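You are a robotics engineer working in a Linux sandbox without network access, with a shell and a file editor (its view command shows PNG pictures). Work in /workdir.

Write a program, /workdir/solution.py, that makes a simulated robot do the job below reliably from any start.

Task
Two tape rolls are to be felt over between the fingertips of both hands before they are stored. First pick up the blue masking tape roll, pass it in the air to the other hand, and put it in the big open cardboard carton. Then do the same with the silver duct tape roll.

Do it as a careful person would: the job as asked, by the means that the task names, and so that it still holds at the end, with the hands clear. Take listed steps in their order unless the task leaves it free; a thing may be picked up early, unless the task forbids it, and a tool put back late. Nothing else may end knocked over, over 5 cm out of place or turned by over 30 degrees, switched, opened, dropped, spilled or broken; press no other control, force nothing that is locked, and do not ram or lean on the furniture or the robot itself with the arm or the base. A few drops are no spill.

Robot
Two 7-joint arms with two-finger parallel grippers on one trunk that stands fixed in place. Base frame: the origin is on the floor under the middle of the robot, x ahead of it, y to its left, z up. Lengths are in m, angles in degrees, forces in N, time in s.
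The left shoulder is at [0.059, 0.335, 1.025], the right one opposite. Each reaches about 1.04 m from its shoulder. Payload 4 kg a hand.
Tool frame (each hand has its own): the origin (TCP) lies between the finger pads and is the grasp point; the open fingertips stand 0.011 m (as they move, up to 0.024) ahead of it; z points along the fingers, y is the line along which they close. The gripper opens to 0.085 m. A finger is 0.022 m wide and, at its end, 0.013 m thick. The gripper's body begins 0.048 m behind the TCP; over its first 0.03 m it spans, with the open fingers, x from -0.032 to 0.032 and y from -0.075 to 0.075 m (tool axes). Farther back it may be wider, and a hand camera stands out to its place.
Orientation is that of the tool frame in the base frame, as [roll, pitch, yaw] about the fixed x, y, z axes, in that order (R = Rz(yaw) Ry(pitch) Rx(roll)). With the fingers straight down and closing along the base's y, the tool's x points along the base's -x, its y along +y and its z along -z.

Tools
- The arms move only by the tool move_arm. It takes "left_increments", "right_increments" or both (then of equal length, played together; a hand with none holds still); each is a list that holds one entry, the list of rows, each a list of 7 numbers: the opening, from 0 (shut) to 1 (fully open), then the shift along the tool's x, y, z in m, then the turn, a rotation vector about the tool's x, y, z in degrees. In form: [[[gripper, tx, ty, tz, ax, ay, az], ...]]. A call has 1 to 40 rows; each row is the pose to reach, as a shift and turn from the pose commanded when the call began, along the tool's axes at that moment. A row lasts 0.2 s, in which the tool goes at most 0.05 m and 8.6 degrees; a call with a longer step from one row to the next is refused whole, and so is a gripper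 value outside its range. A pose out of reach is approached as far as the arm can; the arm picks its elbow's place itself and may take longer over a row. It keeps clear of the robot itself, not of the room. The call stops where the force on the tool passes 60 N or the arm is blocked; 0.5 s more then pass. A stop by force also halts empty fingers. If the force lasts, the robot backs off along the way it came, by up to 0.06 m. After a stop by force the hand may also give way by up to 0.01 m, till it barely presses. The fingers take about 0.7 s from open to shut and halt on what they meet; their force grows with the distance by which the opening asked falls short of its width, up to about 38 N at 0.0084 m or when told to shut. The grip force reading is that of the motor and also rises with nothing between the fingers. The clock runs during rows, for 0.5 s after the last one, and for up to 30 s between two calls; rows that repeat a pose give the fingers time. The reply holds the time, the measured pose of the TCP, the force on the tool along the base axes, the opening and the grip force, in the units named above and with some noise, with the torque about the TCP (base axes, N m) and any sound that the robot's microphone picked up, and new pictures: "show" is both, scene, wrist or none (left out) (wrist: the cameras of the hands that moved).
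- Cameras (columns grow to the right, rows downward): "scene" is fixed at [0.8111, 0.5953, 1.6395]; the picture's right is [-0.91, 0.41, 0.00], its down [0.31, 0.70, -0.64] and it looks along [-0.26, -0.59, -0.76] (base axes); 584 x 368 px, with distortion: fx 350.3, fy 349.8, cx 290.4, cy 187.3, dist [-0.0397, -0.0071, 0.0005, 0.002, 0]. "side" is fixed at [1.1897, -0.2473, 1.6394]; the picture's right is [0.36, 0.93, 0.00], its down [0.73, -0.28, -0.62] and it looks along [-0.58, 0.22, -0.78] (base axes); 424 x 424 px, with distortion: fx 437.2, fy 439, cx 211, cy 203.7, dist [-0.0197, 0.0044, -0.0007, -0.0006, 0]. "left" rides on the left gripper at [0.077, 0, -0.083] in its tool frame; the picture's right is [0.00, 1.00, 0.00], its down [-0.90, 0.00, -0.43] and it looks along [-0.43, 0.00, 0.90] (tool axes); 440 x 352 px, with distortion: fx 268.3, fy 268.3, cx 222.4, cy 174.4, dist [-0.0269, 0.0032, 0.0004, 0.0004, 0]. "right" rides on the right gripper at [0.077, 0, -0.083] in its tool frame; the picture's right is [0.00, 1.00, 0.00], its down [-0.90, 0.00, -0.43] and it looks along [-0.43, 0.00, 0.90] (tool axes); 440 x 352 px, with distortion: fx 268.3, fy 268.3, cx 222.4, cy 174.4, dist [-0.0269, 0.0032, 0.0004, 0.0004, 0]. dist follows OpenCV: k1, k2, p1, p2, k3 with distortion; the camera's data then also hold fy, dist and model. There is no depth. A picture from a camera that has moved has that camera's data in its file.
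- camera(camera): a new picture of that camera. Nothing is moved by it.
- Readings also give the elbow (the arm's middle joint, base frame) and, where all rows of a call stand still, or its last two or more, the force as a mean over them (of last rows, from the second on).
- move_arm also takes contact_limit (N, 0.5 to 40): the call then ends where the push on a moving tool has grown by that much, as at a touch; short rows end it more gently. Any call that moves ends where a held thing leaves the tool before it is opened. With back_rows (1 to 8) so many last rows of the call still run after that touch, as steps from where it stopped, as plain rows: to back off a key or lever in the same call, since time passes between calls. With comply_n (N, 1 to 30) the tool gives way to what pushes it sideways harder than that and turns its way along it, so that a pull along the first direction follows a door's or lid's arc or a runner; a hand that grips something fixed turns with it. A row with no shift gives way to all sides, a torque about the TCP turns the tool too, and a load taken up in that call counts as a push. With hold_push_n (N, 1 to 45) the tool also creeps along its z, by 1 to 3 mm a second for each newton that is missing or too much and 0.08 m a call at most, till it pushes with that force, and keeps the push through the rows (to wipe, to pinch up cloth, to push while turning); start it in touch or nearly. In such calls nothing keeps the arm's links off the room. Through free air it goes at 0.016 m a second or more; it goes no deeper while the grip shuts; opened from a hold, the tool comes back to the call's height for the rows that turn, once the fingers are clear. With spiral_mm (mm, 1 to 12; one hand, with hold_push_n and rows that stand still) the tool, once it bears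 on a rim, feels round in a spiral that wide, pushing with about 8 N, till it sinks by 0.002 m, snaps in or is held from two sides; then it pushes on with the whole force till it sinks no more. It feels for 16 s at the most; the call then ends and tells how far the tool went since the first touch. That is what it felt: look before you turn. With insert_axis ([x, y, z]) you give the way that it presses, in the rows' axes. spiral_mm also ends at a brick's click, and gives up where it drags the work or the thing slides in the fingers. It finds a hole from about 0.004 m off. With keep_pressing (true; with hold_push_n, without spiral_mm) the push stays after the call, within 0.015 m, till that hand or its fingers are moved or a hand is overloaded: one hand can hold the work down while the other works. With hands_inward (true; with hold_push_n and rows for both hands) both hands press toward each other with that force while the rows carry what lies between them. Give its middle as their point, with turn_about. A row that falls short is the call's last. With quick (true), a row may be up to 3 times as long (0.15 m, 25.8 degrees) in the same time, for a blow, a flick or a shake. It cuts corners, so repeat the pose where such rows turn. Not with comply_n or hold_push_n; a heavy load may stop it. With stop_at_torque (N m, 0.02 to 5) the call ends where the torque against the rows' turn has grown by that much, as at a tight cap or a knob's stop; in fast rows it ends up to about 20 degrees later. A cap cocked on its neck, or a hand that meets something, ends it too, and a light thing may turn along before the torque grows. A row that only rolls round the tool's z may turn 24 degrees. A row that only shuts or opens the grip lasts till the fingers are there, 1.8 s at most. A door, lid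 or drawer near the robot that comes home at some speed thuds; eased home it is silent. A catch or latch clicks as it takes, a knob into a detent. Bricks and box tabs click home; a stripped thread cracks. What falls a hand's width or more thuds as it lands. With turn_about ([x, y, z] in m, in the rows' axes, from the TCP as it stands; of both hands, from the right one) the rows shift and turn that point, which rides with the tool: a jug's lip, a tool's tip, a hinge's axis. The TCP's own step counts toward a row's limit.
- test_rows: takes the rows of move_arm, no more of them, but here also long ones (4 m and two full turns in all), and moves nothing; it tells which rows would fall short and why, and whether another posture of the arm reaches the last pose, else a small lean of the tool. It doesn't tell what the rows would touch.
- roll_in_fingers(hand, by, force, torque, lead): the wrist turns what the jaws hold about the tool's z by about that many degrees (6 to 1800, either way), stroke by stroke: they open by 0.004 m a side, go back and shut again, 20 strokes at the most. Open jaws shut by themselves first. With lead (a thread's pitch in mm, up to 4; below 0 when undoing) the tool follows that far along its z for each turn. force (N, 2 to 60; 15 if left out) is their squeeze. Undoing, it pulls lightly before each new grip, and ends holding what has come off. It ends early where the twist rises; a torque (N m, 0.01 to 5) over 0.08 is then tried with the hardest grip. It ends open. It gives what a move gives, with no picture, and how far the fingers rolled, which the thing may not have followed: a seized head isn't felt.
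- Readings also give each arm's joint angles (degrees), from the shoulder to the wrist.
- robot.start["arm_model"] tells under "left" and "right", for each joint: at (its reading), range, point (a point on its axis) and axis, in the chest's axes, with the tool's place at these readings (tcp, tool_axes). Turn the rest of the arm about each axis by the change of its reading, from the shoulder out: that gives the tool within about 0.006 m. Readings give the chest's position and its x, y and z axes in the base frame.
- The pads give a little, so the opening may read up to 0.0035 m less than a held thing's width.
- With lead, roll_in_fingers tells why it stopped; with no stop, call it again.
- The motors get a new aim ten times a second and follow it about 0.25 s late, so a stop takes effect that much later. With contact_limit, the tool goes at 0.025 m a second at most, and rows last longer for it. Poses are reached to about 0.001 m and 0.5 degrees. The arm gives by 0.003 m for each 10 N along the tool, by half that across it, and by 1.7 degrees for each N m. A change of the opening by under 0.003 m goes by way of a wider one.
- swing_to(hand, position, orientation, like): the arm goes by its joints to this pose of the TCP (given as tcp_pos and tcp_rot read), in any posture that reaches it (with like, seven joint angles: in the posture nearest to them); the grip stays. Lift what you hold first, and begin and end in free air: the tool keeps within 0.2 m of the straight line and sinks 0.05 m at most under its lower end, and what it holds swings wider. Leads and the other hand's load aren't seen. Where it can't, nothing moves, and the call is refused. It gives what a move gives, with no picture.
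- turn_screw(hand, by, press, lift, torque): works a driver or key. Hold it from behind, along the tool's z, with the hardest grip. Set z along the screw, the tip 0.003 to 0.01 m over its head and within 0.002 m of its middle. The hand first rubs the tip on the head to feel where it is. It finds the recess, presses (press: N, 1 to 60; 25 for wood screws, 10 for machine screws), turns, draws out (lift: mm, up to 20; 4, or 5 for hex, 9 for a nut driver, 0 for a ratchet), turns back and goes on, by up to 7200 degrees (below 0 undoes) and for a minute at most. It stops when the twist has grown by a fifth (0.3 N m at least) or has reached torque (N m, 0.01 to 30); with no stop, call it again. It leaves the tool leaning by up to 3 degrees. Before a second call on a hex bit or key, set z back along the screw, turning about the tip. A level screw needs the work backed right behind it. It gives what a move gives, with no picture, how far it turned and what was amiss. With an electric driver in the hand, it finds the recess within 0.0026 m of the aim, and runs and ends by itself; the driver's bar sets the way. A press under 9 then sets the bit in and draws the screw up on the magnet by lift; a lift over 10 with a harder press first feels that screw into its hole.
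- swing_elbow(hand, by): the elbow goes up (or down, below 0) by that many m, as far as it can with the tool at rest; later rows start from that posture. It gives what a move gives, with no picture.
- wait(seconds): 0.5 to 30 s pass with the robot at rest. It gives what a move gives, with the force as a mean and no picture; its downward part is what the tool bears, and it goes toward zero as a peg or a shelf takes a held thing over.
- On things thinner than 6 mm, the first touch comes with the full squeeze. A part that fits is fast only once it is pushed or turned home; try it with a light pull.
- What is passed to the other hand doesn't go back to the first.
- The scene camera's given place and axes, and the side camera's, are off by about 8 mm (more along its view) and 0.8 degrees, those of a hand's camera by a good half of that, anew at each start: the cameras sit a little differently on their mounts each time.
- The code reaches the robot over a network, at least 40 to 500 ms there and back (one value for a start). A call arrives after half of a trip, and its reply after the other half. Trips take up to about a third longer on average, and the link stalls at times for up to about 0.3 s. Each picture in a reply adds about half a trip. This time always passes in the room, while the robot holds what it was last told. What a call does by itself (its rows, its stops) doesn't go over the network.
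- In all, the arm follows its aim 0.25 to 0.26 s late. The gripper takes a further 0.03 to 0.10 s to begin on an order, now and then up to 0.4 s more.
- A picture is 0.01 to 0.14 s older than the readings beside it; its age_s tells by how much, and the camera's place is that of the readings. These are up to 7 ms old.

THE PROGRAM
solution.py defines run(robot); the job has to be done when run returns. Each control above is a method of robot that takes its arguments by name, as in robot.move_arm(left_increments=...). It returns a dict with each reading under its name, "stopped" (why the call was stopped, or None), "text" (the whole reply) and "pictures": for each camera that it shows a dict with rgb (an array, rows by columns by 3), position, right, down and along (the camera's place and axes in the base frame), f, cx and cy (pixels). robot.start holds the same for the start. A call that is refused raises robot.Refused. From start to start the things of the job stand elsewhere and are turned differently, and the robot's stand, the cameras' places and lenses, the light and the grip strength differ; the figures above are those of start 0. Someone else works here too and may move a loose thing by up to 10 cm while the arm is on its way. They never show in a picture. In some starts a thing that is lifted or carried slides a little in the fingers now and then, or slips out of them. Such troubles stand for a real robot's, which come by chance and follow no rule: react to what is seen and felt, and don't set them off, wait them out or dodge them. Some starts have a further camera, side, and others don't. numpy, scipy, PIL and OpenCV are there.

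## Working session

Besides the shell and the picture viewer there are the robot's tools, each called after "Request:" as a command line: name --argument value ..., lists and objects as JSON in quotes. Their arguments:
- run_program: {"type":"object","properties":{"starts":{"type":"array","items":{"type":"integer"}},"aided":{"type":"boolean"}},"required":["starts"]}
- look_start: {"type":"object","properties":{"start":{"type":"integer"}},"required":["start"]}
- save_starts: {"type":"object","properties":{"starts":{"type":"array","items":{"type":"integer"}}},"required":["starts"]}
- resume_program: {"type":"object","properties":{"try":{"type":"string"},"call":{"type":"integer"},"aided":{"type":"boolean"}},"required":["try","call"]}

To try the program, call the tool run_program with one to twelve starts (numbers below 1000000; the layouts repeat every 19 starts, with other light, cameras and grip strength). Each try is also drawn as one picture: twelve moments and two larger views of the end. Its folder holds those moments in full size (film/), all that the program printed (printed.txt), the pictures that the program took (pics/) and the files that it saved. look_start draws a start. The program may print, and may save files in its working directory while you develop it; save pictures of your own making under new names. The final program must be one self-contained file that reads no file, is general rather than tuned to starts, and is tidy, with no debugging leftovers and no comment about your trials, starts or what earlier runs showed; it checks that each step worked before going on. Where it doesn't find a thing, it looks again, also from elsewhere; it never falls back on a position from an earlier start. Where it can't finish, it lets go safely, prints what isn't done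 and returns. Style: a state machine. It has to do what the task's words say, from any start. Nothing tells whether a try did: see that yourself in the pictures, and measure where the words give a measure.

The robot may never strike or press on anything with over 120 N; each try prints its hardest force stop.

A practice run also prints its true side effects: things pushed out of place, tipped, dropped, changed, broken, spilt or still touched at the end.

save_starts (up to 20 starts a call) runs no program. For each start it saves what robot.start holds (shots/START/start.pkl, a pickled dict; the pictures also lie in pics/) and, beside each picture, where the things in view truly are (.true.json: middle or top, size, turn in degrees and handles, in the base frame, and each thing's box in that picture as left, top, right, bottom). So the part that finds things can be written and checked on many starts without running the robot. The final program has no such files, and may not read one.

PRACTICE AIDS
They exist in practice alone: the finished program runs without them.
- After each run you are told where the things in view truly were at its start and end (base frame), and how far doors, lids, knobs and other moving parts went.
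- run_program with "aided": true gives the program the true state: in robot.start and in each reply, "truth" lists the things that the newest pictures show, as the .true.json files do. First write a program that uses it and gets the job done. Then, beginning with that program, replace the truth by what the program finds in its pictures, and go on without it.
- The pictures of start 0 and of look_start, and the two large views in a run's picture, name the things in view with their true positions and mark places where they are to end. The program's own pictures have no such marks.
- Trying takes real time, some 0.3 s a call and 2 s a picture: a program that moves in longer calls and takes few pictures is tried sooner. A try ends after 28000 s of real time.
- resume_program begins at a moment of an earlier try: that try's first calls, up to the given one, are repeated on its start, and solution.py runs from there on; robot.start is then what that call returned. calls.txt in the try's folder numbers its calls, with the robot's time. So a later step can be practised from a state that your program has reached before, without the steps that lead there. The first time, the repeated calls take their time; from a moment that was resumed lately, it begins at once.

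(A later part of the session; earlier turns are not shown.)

Request:
run_program --starts '[5001,17342,28919,73005,104729,250013,333331,468210,590977,701234,846001,999983]'

```text
start 5001: the program ran to its end; ended at 232 s after 113 calls; force stops 0; side effects: none; picture: runs/022_start5001/film.png
truly, at the start (base frame, m): masking tape middle [0.679, -0.008, 0.722], turned -154.0 degrees; carton top [0.67, -0.28, 0.716], turned -90.0 degrees; duct tape middle [0.71, 0.292, 0.734], turned -106.0 degrees; open cardboard box middle [0.667, -0.282, 0.785], turned -90.0 degrees
truly, at the end (base frame, m): masking tape middle [0.643, -0.214, 0.728], turned 140.0 degrees; carton top [0.67, -0.28, 0.716], turned -90.0 degrees; duct tape middle [0.691, -0.333, 0.74], turned 90.0 degrees
truly, parts that move: left front corner flap tab turns from 0 (shut) to 60 (open) degrees: -0 at the start, -0 to -0 on the way, -0 at the end; left front corner flap turns from 0 (shut) to 90 (open) degrees: 3.6 at the start, 3.6 to 178.2 on the way, 3.6 at the end; left front corner flap turns from 0 (shut) to 90 (open) degrees: 3.6 at the start, 3.6 to 3.6 on the way, 3.6 at the end; left front corner flap turns from 0 (shut) to 90 (open) degrees: 1.1 at the start, 1.1 to 1.1 on the way, 1.1 at the end; front wall turns from 0 (shut) to 90 (open) degrees: 0 at the start, 0 to 0 on the way, 0 at the end; left side wall front tab turns from 0 (shut) to 60 (open) degrees: -0 at the start, -0 to -0 on the way, -0 at the end; right front corner flap tab turns from 0 (shut) to 60 (open) degrees: 0.1 at the start, 0.1 to 0.1 on the way, 0.1 at the end; left side wall front tab turns from 0 (shut) to 60 (open) degrees: -0 at the start, -0 to -0 on the way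, -0 at the end
The blue masking tape roll was passed and is in the carton.
PICK: the silver duct tape roll isn't seen where it was
The silver duct tape roll was passed and is in the carton.
Done: both rolls were passed from hand to hand and are in the carton.

start 17342: the program ran to its end; ended at 227 s after 109 calls; force stops 0; side effects: none; picture: runs/022_start17342/film.png
truly, at the start (base frame, m): masking tape middle [0.731, 0.05, 0.722], turned -68.0 degrees; carton top [0.738, -0.239, 0.716], turned 176.0 degrees; duct tape middle [0.774, 0.28, 0.734], turned 173.0 degrees
truly, at the end (base frame, m): masking tape middle [0.801, -0.269, 0.728], turned -157.0 degrees; carton top [0.738, -0.239, 0.716], turned 176.0 degrees; duct tape middle [0.681, -0.211, 0.74], turned 105.0 degrees
truly, parts that move: left side wall front tab turns from 0 (shut) to 60 (open) degrees: -0 at the start, -0 to -0 on the way, -0 at the end; left front corner flap tab turns from 0 (shut) to 60 (open) degrees: -0 at the start, -0 to -0 on the way, -0 at the end; left front corner flap turns from 0 (shut) to 90 (open) degrees: 1.1 at the start, 1.1 to 1.1 on the way, 1.1 at the end; left front corner flap turns from 0 (shut) to 90 (open) degrees: 3.6 at the start, 3.6 to 3.6 on the way, 3.6 at the end; left side wall rear tab turns from 0 (shut) to 60 (open) degrees: -0 at the start, -0 to -0 on the way, -0 at the end; left side wall turns from 0 (shut) to 90 (open) degrees: 2.2 at the start, 2.2 to 2.2 on the way, 2.2 at the end; left side wall front tab turns from 0 (shut) to 60 (open) degrees: -0 at the start, -0 to -0 on the way, -0 at the end; left front corner flap tab turns from 0 (shut) to 60 (open) degrees: 0 at the start, 0 to 0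 on the way, 0 at the end
The blue masking tape roll was passed and is in the carton.
LOWER: the roll has shifted in the fingers
The silver duct tape roll was passed and is in the carton.
Done: both rolls were passed from hand to hand and are in the carton.

start 28919: the program ran to its end; ended at 297 s after 127 calls; force stops 0; side effects: none; picture: runs/022_start28919/film.png
truly, at the start (base frame, m): masking tape middle [0.748, 0.119, 0.722], turned -30.0 degrees; carton top [0.675, -0.49, 0.716], turned 91.0 degrees; duct tape middle [0.763, 0.349, 0.734], turned -81.0 degrees
truly, at the end (base frame, m): masking tape middle [0.668, -0.424, 0.728], turned -109.0 degrees; carton top [0.675, -0.49, 0.716], turned 91.0 degrees; duct tape middle [0.703, -0.547, 0.74], turned 126.0 degrees; open cardboard box middle [0.678, -0.488, 0.785], turned 91.0 degrees
truly, parts that move: left side wall front tab turns from 0 (shut) to 60 (open) degrees: -0 at the start, -0 to -0 on the way, -0 at the end; left side wall rear tab turns from 0 (shut) to 60 (open) degrees: -0 at the start, -0 to -0 on the way, -0 at the end; left side wall turns from 0 (shut) to 90 (open) degrees: 2.2 at the start, 2.2 to 2.2 on the way, 2.2 at the end; left front corner flap tab turns from 0 (shut) to 60 (open) degrees: -0 at the start, -0 to -0 on the way, -0 at the end; left front corner flap turns from 0 (shut) to 90 (open) degrees: 1.1 at the start, 1.1 to 1.1 on the way, 1.1 at the end; left front corner flap turns from 0 (shut) to 90 (open) degrees: 3.6 at the start, 3.6 to 3.6 on the way, 3.6 at the end; left back corner flap turns from 0 (shut) to 90 (open) degrees: 0.1 at the start, 0.1 to 0.1 on the way, 0.1 at the end; left front corner flap tab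 turns from 0 (shut) to 60 (open) degrees: 0 at the start, 0 to 0 on the way, 0 at the end
The blue masking tape roll was passed and is in the carton.
PICK: the roll slipped out of the left hand
LOWER: the roll has shifted in the fingers
The silver duct tape roll was passed and is in the carton.
Done: both rolls were passed from hand to hand and are in the carton.

start 73005: the program ran to its end; ended at 214 s after 102 calls; force stops 0; side effects: none; picture: runs/022_start73005/film.png
truly, at the start (base frame, m): masking tape middle [0.716, -0.004, 0.722], turned -42.0 degrees; carton top [0.668, -0.398, 0.716], turned 95.0 degrees; duct tape middle [0.786, 0.283, 0.734], turned 35.0 degrees
truly, at the end (base frame, m): masking tape middle [0.663, -0.465, 0.728], turned 139.0 degrees; carton top [0.668, -0.398, 0.716], turned 95.0 degrees; duct tape middle [0.69, -0.335, 0.74], turned -57.0 degrees; open cardboard box middle [0.671, -0.396, 0.785], turned 95.0 degrees
truly, parts that move: left front corner flap tab turns from 0 (shut) to 60 (open) degrees: -0 at the start, -0 to -0 on the way, -0 at the end; left front corner flap turns from 0 (shut) to 90 (open) degrees: 3.6 at the start, 3.6 to 3.6 on the way, 3.6 at the end; left front corner flap turns from 0 (shut) to 90 (open) degrees: 1.1 at the start, 1.1 to 1.1 on the way, 1.1 at the end; left side wall front tab turns from 0 (shut) to 60 (open) degrees: -0 at the start, -0 to -0 on the way, -0 at the end; left side wall front tab turns from 0 (shut) to 60 (open) degrees: -0 at the start, -0 to -0 on the way, -0 at the end; front wall turns from 0 (shut) to 90 (open) degrees: 0 at the start, 0 to 0 on the way, 0 at the end; left side wall turns from 0 (shut) to 90 (open)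 degrees: 2.2 at the start, 2.2 to 2.2 on the way, 2.2 at the end; left side wall turns from 0 (shut) to 90 (open) degrees: 2.5 at the start, 2.5 to 2.5 on the way, 2.5 at the end
The blue masking tape roll was passed and is in the carton.
The silver duct tape roll was passed and is in the carton.
Done: both rolls were passed from hand to hand and are in the carton.

start 104729: the program ran to its end; ended at 236 s after 114 calls; force stops 0; side effects: none; picture: runs/022_start104729/film.png
truly, at the start (base frame, m): masking tape middle [0.748, 0.119, 0.722], turned -30.0 degrees; carton top [0.675, -0.49, 0.716], turned 91.0 degrees; duct tape middle [0.763, 0.349, 0.734], turned -81.0 degrees
truly, at the end (base frame, m): masking tape middle [0.669, -0.425, 0.728], turned -102.0 degrees; carton top [0.675, -0.49, 0.716], turned 91.0 degrees; duct tape middle [0.702, -0.55, 0.74], turned 71.0 degrees; open cardboard box middle [0.678, -0.488, 0.785], turned 91.0 degrees
truly, parts that move: left side wall front tab turns from 0 (shut) to 60 (open) degrees: -0 at the start, -0 to -0 on the way, -0 at the end; left side wall rear tab turns from 0 (shut) to 60 (open) degrees: -0 at the start, -0 to -0 on the way, -0 at the end; left side wall turns from 0 (shut) to 90 (open) degrees: 2.2 at the start, 2.2 to 2.5 on the way, 2.2 at the end; left front corner flap tab turns from 0 (shut) to 60 (open) degrees: -0 at the start, -0 to -0 on the way, -0 at the end; left front corner flap turns from 0 (shut) to 90 (open) degrees: 1.1 at the start, 1.1 to 1.1 on the way, 1.1 at the end; left front corner flap turns from 0 (shut) to 90 (open) degrees: 3.6 at the start, 3.6 to 3.6 on the way, 3.6 at the end; left back corner flap turns from 0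 (shut) to 90 (open) degrees: 0.1 at the start, 0.1 to 0.1 on the way, 0.1 at the end; left back corner flap tab turns from 0 (shut) to 60 (open) degrees: -0 at the start, -0 to -0 on the way, -0 at the end
The blue masking tape roll was passed and is in the carton.
PICK: the silver duct tape roll isn't seen where it was
The silver duct tape roll was passed and is in the carton.
Done: both rolls were passed from hand to hand and are in the carton.

start 250013: the program ran to its end; ended at 231 s after 104 calls; force stops 0; side effects: none; picture: runs/022_start250013/film.png
truly, at the start (base frame, m): masking tape middle [0.63, 0.011, 0.722], turned 92.0 degrees; carton top [0.595, -0.209, 0.716], turned -5.0 degrees; duct tape middle [0.689, 0.286, 0.734], turned -37.0 degrees
truly, at the end (base frame, m): masking tape middle [0.659, -0.218, 0.728], turned 8.0 degrees; carton top [0.595, -0.209, 0.716], turned -5.0 degrees; duct tape middle [0.536, -0.176, 0.74], turned -95.0 degrees
truly, parts that move: left front corner flap tab turns from 0 (shut) to 60 (open) degrees: -0 at the start, -0 to -0 on the way, -0 at the end; left front corner flap tab turns from 0 (shut) to 60 (open) degrees: -0 at the start, -0 to -0 on the way, -0 at the end; left front corner flap turns from 0 (shut) to 90 (open) degrees: 1.1 at the start, 1.1 to 1.1 on the way, 1.1 at the end; left front corner flap turns from 0 (shut) to 90 (open) degrees: 3.6 at the start, 3.6 to 3.6 on the way, 3.6 at the end; left side wall front tab turns from 0 (shut) to 60 (open) degrees: -0 at the start, -0 to -0 on the way, -0 at the end; left side wall front tab turns from 0 (shut) to 60 (open) degrees: -0 at the start, -0 to -0 on the way, -0 at the end; left side wall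 turns from 0 (shut) to 90 (open) degrees: 2.2 at the start, 2.2 to 2.2 on the way, 2.2 at the end; left side wall rear tab turns from 0 (shut) to 60 (open) degrees: -0 at the start, -0 to -0 on the way, -0 at the end
The blue masking tape roll was passed and is in the carton.
The silver duct tape roll was passed and is in the carton.
Done: both rolls were passed from hand to hand and are in the carton.

start 333331: the program ran to its end; ended at 262 s after 126 calls; force stops 0; side effects: none; picture: runs/022_start333331/film.png
truly, at the start (base frame, m): masking tape middle [0.731, 0.05, 0.722], turned -68.0 degrees; carton top [0.738, -0.239, 0.716], turned 176.0 degrees; duct tape middle [0.774, 0.28, 0.734], turned 173.0 degrees
truly, at the end (base frame, m): masking tape middle [0.803, -0.267, 0.728], turned -165.0 degrees; carton top [0.738, -0.239, 0.716], turned 176.0 degrees; duct tape middle [0.675, -0.203, 0.74], turned 53.0 degrees
truly, parts that move: left side wall front tab turns from 0 (shut) to 60 (open) degrees: -0 at the start, -0 to -0 on the way, -0 at the end; left front corner flap tab turns from 0 (shut) to 60 (open) degrees: -0 at the start, -0 to -0 on the way, -0 at the end; left front corner flap turns from 0 (shut) to 90 (open) degrees: 1.1 at the start, 1.1 to 1.1 on the way, 1.1 at the end; left front corner flap turns from 0 (shut) to 90 (open) degrees: 3.6 at the start, 3.6 to 3.6 on the way, 3.6 at the end; left side wall rear tab turns from 0 (shut) to 60 (open) degrees: -0 at the start, -0 to -0 on the way, -0 at the end; left side wall turns from 0 (shut) to 90 (open) degrees: 2.2 at the start, 2.2 to 2.5 on the way, 2.5 at the end; left side wall front tab turns from 0 (shut) to 60 (open) degrees: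 -0 at the start, -0 to -0 on the way, -0 at the end; left front corner flap tab turns from 0 (shut) to 60 (open) degrees: 0 at the start, 0 to 0 on the way, 0 at the end
The blue masking tape roll was passed and is in the carton.
PICK: the roll slipped out of the left hand
LOWER: the roll has shifted in the fingers
The silver duct tape roll was passed and is in the carton.
Done: both rolls were passed from hand to hand and are in the carton.

start 468210: the program ran to its end; ended at 225 s after 104 calls; force stops 0; side effects: none; picture: runs/022_start468210/film.png
truly, at the start (base frame, m): masking tape middle [0.692, 0.2, 0.722], turned 105.0 degrees; carton top [0.67, -0.23, 0.716], turned -90.0 degrees; duct tape middle [0.719, 0.428, 0.734], turned 77.0 degrees; open cardboard box middle [0.667, -0.232, 0.785], turned -90.0 degrees
truly, at the end (base frame, m): masking tape middle [0.696, -0.165, 0.728], turned 87.0 degrees; carton top [0.67, -0.23, 0.716], turned -90.0 degrees; duct tape middle [0.651, -0.286, 0.74], turned -115.0 degrees
truly, parts that move: left side wall turns from 0 (shut) to 90 (open) degrees: 2.2 at the start, 2.2 to 2.5 on the way, 2.5 at the end; left back corner flap turns from 0 (shut) to 90 (open) degrees: 0.1 at the start, 0.1 to 0.1 on the way, 0.1 at the end; left back corner flap tab turns from 0 (shut) to 60 (open) degrees: -0 at the start, -0 to -0 on the way, -0 at the end; left lid side flap turns from 0 (shut) to 90 (open) degrees: -0 at the start, -0 to -0 on the way, -0 at the end; left front corner flap turns from 0 (shut) to 90 (open) degrees: 1.1 at the start, 1.1 to 1.1 on the way, 1.1 at the end; left front corner flap tab turns from 0 (shut) to 60 (open) degrees: 0 at the start,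 0 to 0 on the way, 0 at the end; left front corner flap tab turns from 0 (shut) to 60 (open) degrees: -0 at the start, -0 to -0 on the way, -0 at the end; left front corner flap turns from 0 (shut) to 90 (open) degrees: 3.6 at the start, 3.6 to 3.6 on the way, 3.6 at the end
The blue masking tape roll was passed and is in the carton.
The silver duct tape roll was passed and is in the carton.
Done: both rolls were passed from hand to hand and are in the carton.

start 590977: the program ran to its end; ended at 274 s after 112 calls; force stops 0; side effects: none; picture: runs/022_start590977/film.png
truly, at the start (base frame, m): masking tape middle [0.748, 0.119, 0.722], turned -30.0 degrees; carton top [0.675, -0.49, 0.716], turned 91.0 degrees; duct tape middle [0.763, 0.349, 0.734], turned -81.0 degrees
truly, at the end (base frame, m): masking tape middle [0.663, -0.556, 0.728], turned 134.0 degrees; carton top [0.675, -0.49, 0.716], turned 91.0 degrees; duct tape middle [0.697, -0.429, 0.74], turned -178.0 degrees; open cardboard box middle [0.678, -0.488, 0.785], turned 91.0 degrees
truly, parts that move: left side wall rear tab turns from 0 (shut) to 60 (open) degrees: -0 at the start, -0 to -0 on the way, -0 at the end; left side wall front tab turns from 0 (shut) to 60 (open) degrees: -0 at the start, -0 to -0 on the way, -0 at the end; left side wall turns from 0 (shut) to 90 (open) degrees: 2.2 at the start, 2.2 to 2.5 on the way, 2.5 at the end; left back corner flap turns from 0 (shut) to 90 (open) degrees: 0.1 at the start, 0.1 to 0.1 on the way, 0.1 at the end; left back corner flap tab turns from 0 (shut) to 60 (open) degrees: -0 at the start, -0 to -0 on the way, -0 at the end; left lid side flap turns from 0 (shut) to 90 (open) degrees: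 -0 at the start, -0 to -0 on the way, -0 at the end; left lid side flap tab turns from 0 (shut) to 60 (open) degrees: 5 at the start, 5 to 5 on the way, 5 at the end; left front corner flap tab turns from 0 (shut) to 60 (open) degrees: 0 at the start, 0 to 0 on the way, -0 at the end
PICK: the blue masking tape roll isn't seen where it was
The blue masking tape roll was passed and is in the carton.
The silver duct tape roll was passed and is in the carton.
Done: both rolls were passed from hand to hand and are in the carton.

start 701234: the program ran to its end; ended at 343 s after 179 calls; force stops 0; side effects: none; picture: runs/022_start701234/film.png
truly, at the start (base frame, m): masking tape middle [0.748, 0.119, 0.722], turned -30.0 degrees; carton top [0.675, -0.49, 0.716], turned 91.0 degrees; duct tape middle [0.763, 0.349, 0.734], turned -81.0 degrees
truly, at the end (base frame, m): masking tape middle [0.673, -0.556, 0.728], turned -113.0 degrees; carton top [0.675, -0.49, 0.716], turned 91.0 degrees; duct tape middle [0.701, -0.428, 0.74], turned 177.0 degrees; open cardboard box middle [0.678, -0.488, 0.785], turned 91.0 degrees
truly, parts that move: left side wall front tab turns from 0 (shut) to 60 (open) degrees: -0 at the start, -0 to -0 on the way, -0 at the end; left side wall turns from 0 (shut) to 90 (open) degrees: 2.2 at the start, 2.2 to 2.5 on the way, 2.5 at the end; left front corner flap tab turns from 0 (shut) to 60 (open) degrees: -0 at the start, -0 to -0 on the way, -0 at the end; left front corner flap turns from 0 (shut) to 90 (open) degrees: 1.1 at the start, 1.1 to 1.1 on the way, 1.1 at the end; left front corner flap turns from 0 (shut) to 90 (open) degrees: 3.6 at the start, 3.6 to 3.6 on the way, 3.6 at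 the end; left back corner flap turns from 0 (shut) to 90 (open) degrees: 0.1 at the start, 0.1 to 0.1 on the way, 0.1 at the end; left front corner flap tab turns from 0 (shut) to 60 (open) degrees: 0 at the start, 0 to 0 on the way, 0 at the end; left side wall front tab turns from 0 (shut) to 60 (open) degrees: -0 at the start, -0 to -0 on the way, -0 at the end
CARRY: the roll slipped out of the right hand
CARRY: the roll slipped out of the right hand
PICK: the roll slipped out of the right hand
The blue masking tape roll was passed and is in the carton.
LOWER: the roll has shifted in the fingers
The silver duct tape roll was passed and is in the carton.
Done: both rolls were passed from hand to hand and are in the carton.

start 846001: the program ran to its end; ended at 249 s after 102 calls; force stops 0; side effects: none; picture: runs/022_start846001/film.png
truly, at the start (base frame, m): masking tape middle [0.716, -0.004, 0.722], turned -42.0 degrees; carton top [0.668, -0.398, 0.716], turned 95.0 degrees; duct tape middle [0.786, 0.283, 0.734], turned 35.0 degrees
truly, at the end (base frame, m): masking tape middle [0.66, -0.464, 0.728], turned 137.0 degrees; carton top [0.668, -0.398, 0.716], turned 95.0 degrees; duct tape middle [0.69, -0.334, 0.74], turned -59.0 degrees; open cardboard box middle [0.671, -0.396, 0.785], turned 95.0 degrees
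truly, parts that move: left front corner flap tab turns from 0 (shut) to 60 (open) degrees: -0 at the start, -0 to -0 on the way, -0 at the end; left front corner flap turns from 0 (shut) to 90 (open) degrees: 3.6 at the start, 3.6 to 3.6 on the way, 3.6 at the end; left front corner flap turns from 0 (shut) to 90 (open) degrees: 1.1 at the start, 1.1 to 1.1 on the way, 1.1 at the end; left side wall front tab turns from 0 (shut) to 60 (open) degrees: -0 at the start, -0 to -0 on the way, -0 at the end; left side wall front tab turns from 0 (shut) to 60 (open) degrees: -0 at the start, -0 to -0 on the way, -0 at the end; front wall turns from 0 (shut) to 90 (open) degrees: 0 at the start, 0 to 0 on the way, 0 at the end; left side wall turns from 0 (shut) to 90 (open) degrees: 2.2 at the start, 2.2 to 2.2 on the way, 2.2 at the end; left side wall turns from 0 (shut) to 90 (open) degrees: 2.5 at the start, 2.5 to 2.5 on the way, 2.5 at the end
The blue masking tape roll was passed and is in the carton.
The silver duct tape roll was passed and is in the carton.
Done: both rolls were passed from hand to hand and are in the carton.

start 999983: the program ran to its end; ended at 237 s after 113 calls; force stops 0; side effects: none; picture: runs/022_start999983/film.png
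truly, at the start (base frame, m): masking tape middle [0.715, 0.038, 0.722], turned 137.0 degrees; carton top [0.699, -0.228, 0.716], turned -5.0 degrees; duct tape middle [0.776, 0.319, 0.734], turned -161.0 degrees
truly, at the end (base frame, m): masking tape middle [0.766, -0.214, 0.728], turned -35.0 degrees; carton top [0.699, -0.228, 0.716], turned -5.0 degrees; duct tape middle [0.641, -0.236, 0.74], turned -27.0 degrees
truly, parts that move: left front corner flap tab turns from 0 (shut) to 60 (open) degrees: -0 at the start, -0 to -0 on the way, -0 at the end; left front corner flap turns from 0 (shut) to 90 (open) degrees: 3.6 at the start, 3.6 to 3.6 on the way, 3.6 at the end; left front corner flap turns from 0 (shut) to 90 (open) degrees: 1.1 at the start, 1.1 to 1.1 on the way, 1.1 at the end; left side wall front tab turns from 0 (shut) to 60 (open) degrees: -0 at the start, -0 to -0 on the way, -0 at the end; front wall turns from 0 (shut) to 90 (open) degrees: 0 at the start, 0 to 0 on the way, 0 at the end; left side wall front tab turns from 0 (shut) to 60 (open) degrees: -0 at the start, -0 to -0 on the way, -0 at the end; right front corner flap tab turns from 0 (shut) to 60 (open) degrees: 0.1 at the start, 0.1 to 0.1 on the way, 0.1 at the end; right front corner flap turns from 0 (shut) to 90 (open) degrees: 0 at the start, 0 to 0 on the way, 0 at the end
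The blue masking tape roll was passed and is in the carton.
LOWER: the roll has shifted in the fingers
The silver duct tape roll was passed and is in the carton.
Done: both rolls were passed from hand to hand and are in the carton.
```

```bash
cd /workdir; md5sum solution.py dev/final_b.py runs/022_start999983/solution.py runs/020_start400/solution.py; P=$(ls runs/02[012]_start*/printed.txt); echo tries $(echo $P | wc -w); cat $P | sort | uniq -c; echo "tries with slip-out: $(grep -l 'slipped out' $P | wc -l); shifted: $(grep -l 'shifted' $P | wc -l); not where it was: $(grep -l 'seen where' $P | wc -l)"; grep -nE "open\(|pickle|truth|start [0-9]|trial|debug|TODO" solution.py; head -9 solution.py; tail -4 solution.py
```

```text
1e2ab40a3e5951c54ddc61b9fdca1a13  solution.py
1e2ab40a3e5951c54ddc61b9fdca1a13  dev/final_b.py
1e2ab40a3e5951c54ddc61b9fdca1a13  runs/022_start999983/solution.py
1e2ab40a3e5951c54ddc61b9fdca1a13  runs/020_start400/solution.py
tries 36
      3 CARRY: the roll slipped out of the right hand
     36 Done: both rolls were passed from hand to hand and are in the carton.
     11 LOWER: the roll has shifted in the fingers
     11 PICK: the blue masking tape roll isn't seen where it was
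      6 PICK: the roll slipped out of the left hand
      2 PICK: the roll slipped out of the right hand
      5 PICK: the silver duct tape roll isn't seen where it was
      2 PRESENT: the roll slipped out of the left hand
     36 The blue masking tape roll was passed and is in the carton.
     36 The silver duct tape roll was passed and is in the carton.
tries with slip-out: 8; shifted: 11; not where it was: 16
"""Passes two tape rolls from hand to hand and puts them in the open carton, the blue one first.

The left hand pinches a roll's wall, with one finger in the bore, lifts it and holds it out over bare
table. The right hand pinches the opposite wall, takes it over the carton and sets it down by touch.
Rolls and carton are found by fitting their shapes to the edges in the hand cameras' pictures; the
fixed cameras only tell where to look. The state machine is the class Job, at the end.

Lengths are in m, angles in degrees and forces in N; places are in the base frame unless it says otherwise.
"""


def run(robot):
    Job(robot).run()
```

View /workdir/runs/022_start701234/film.png

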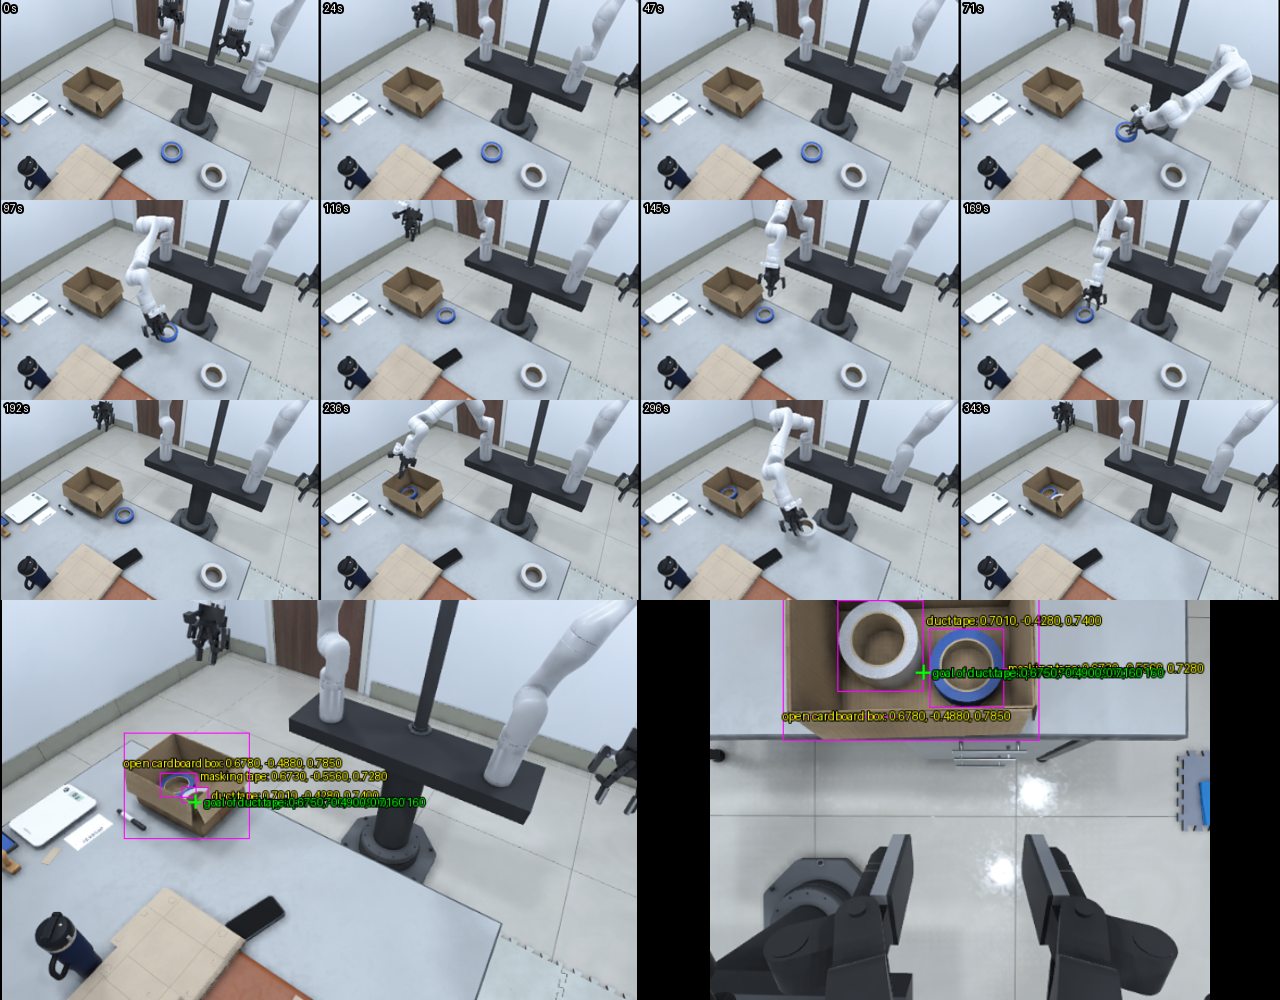

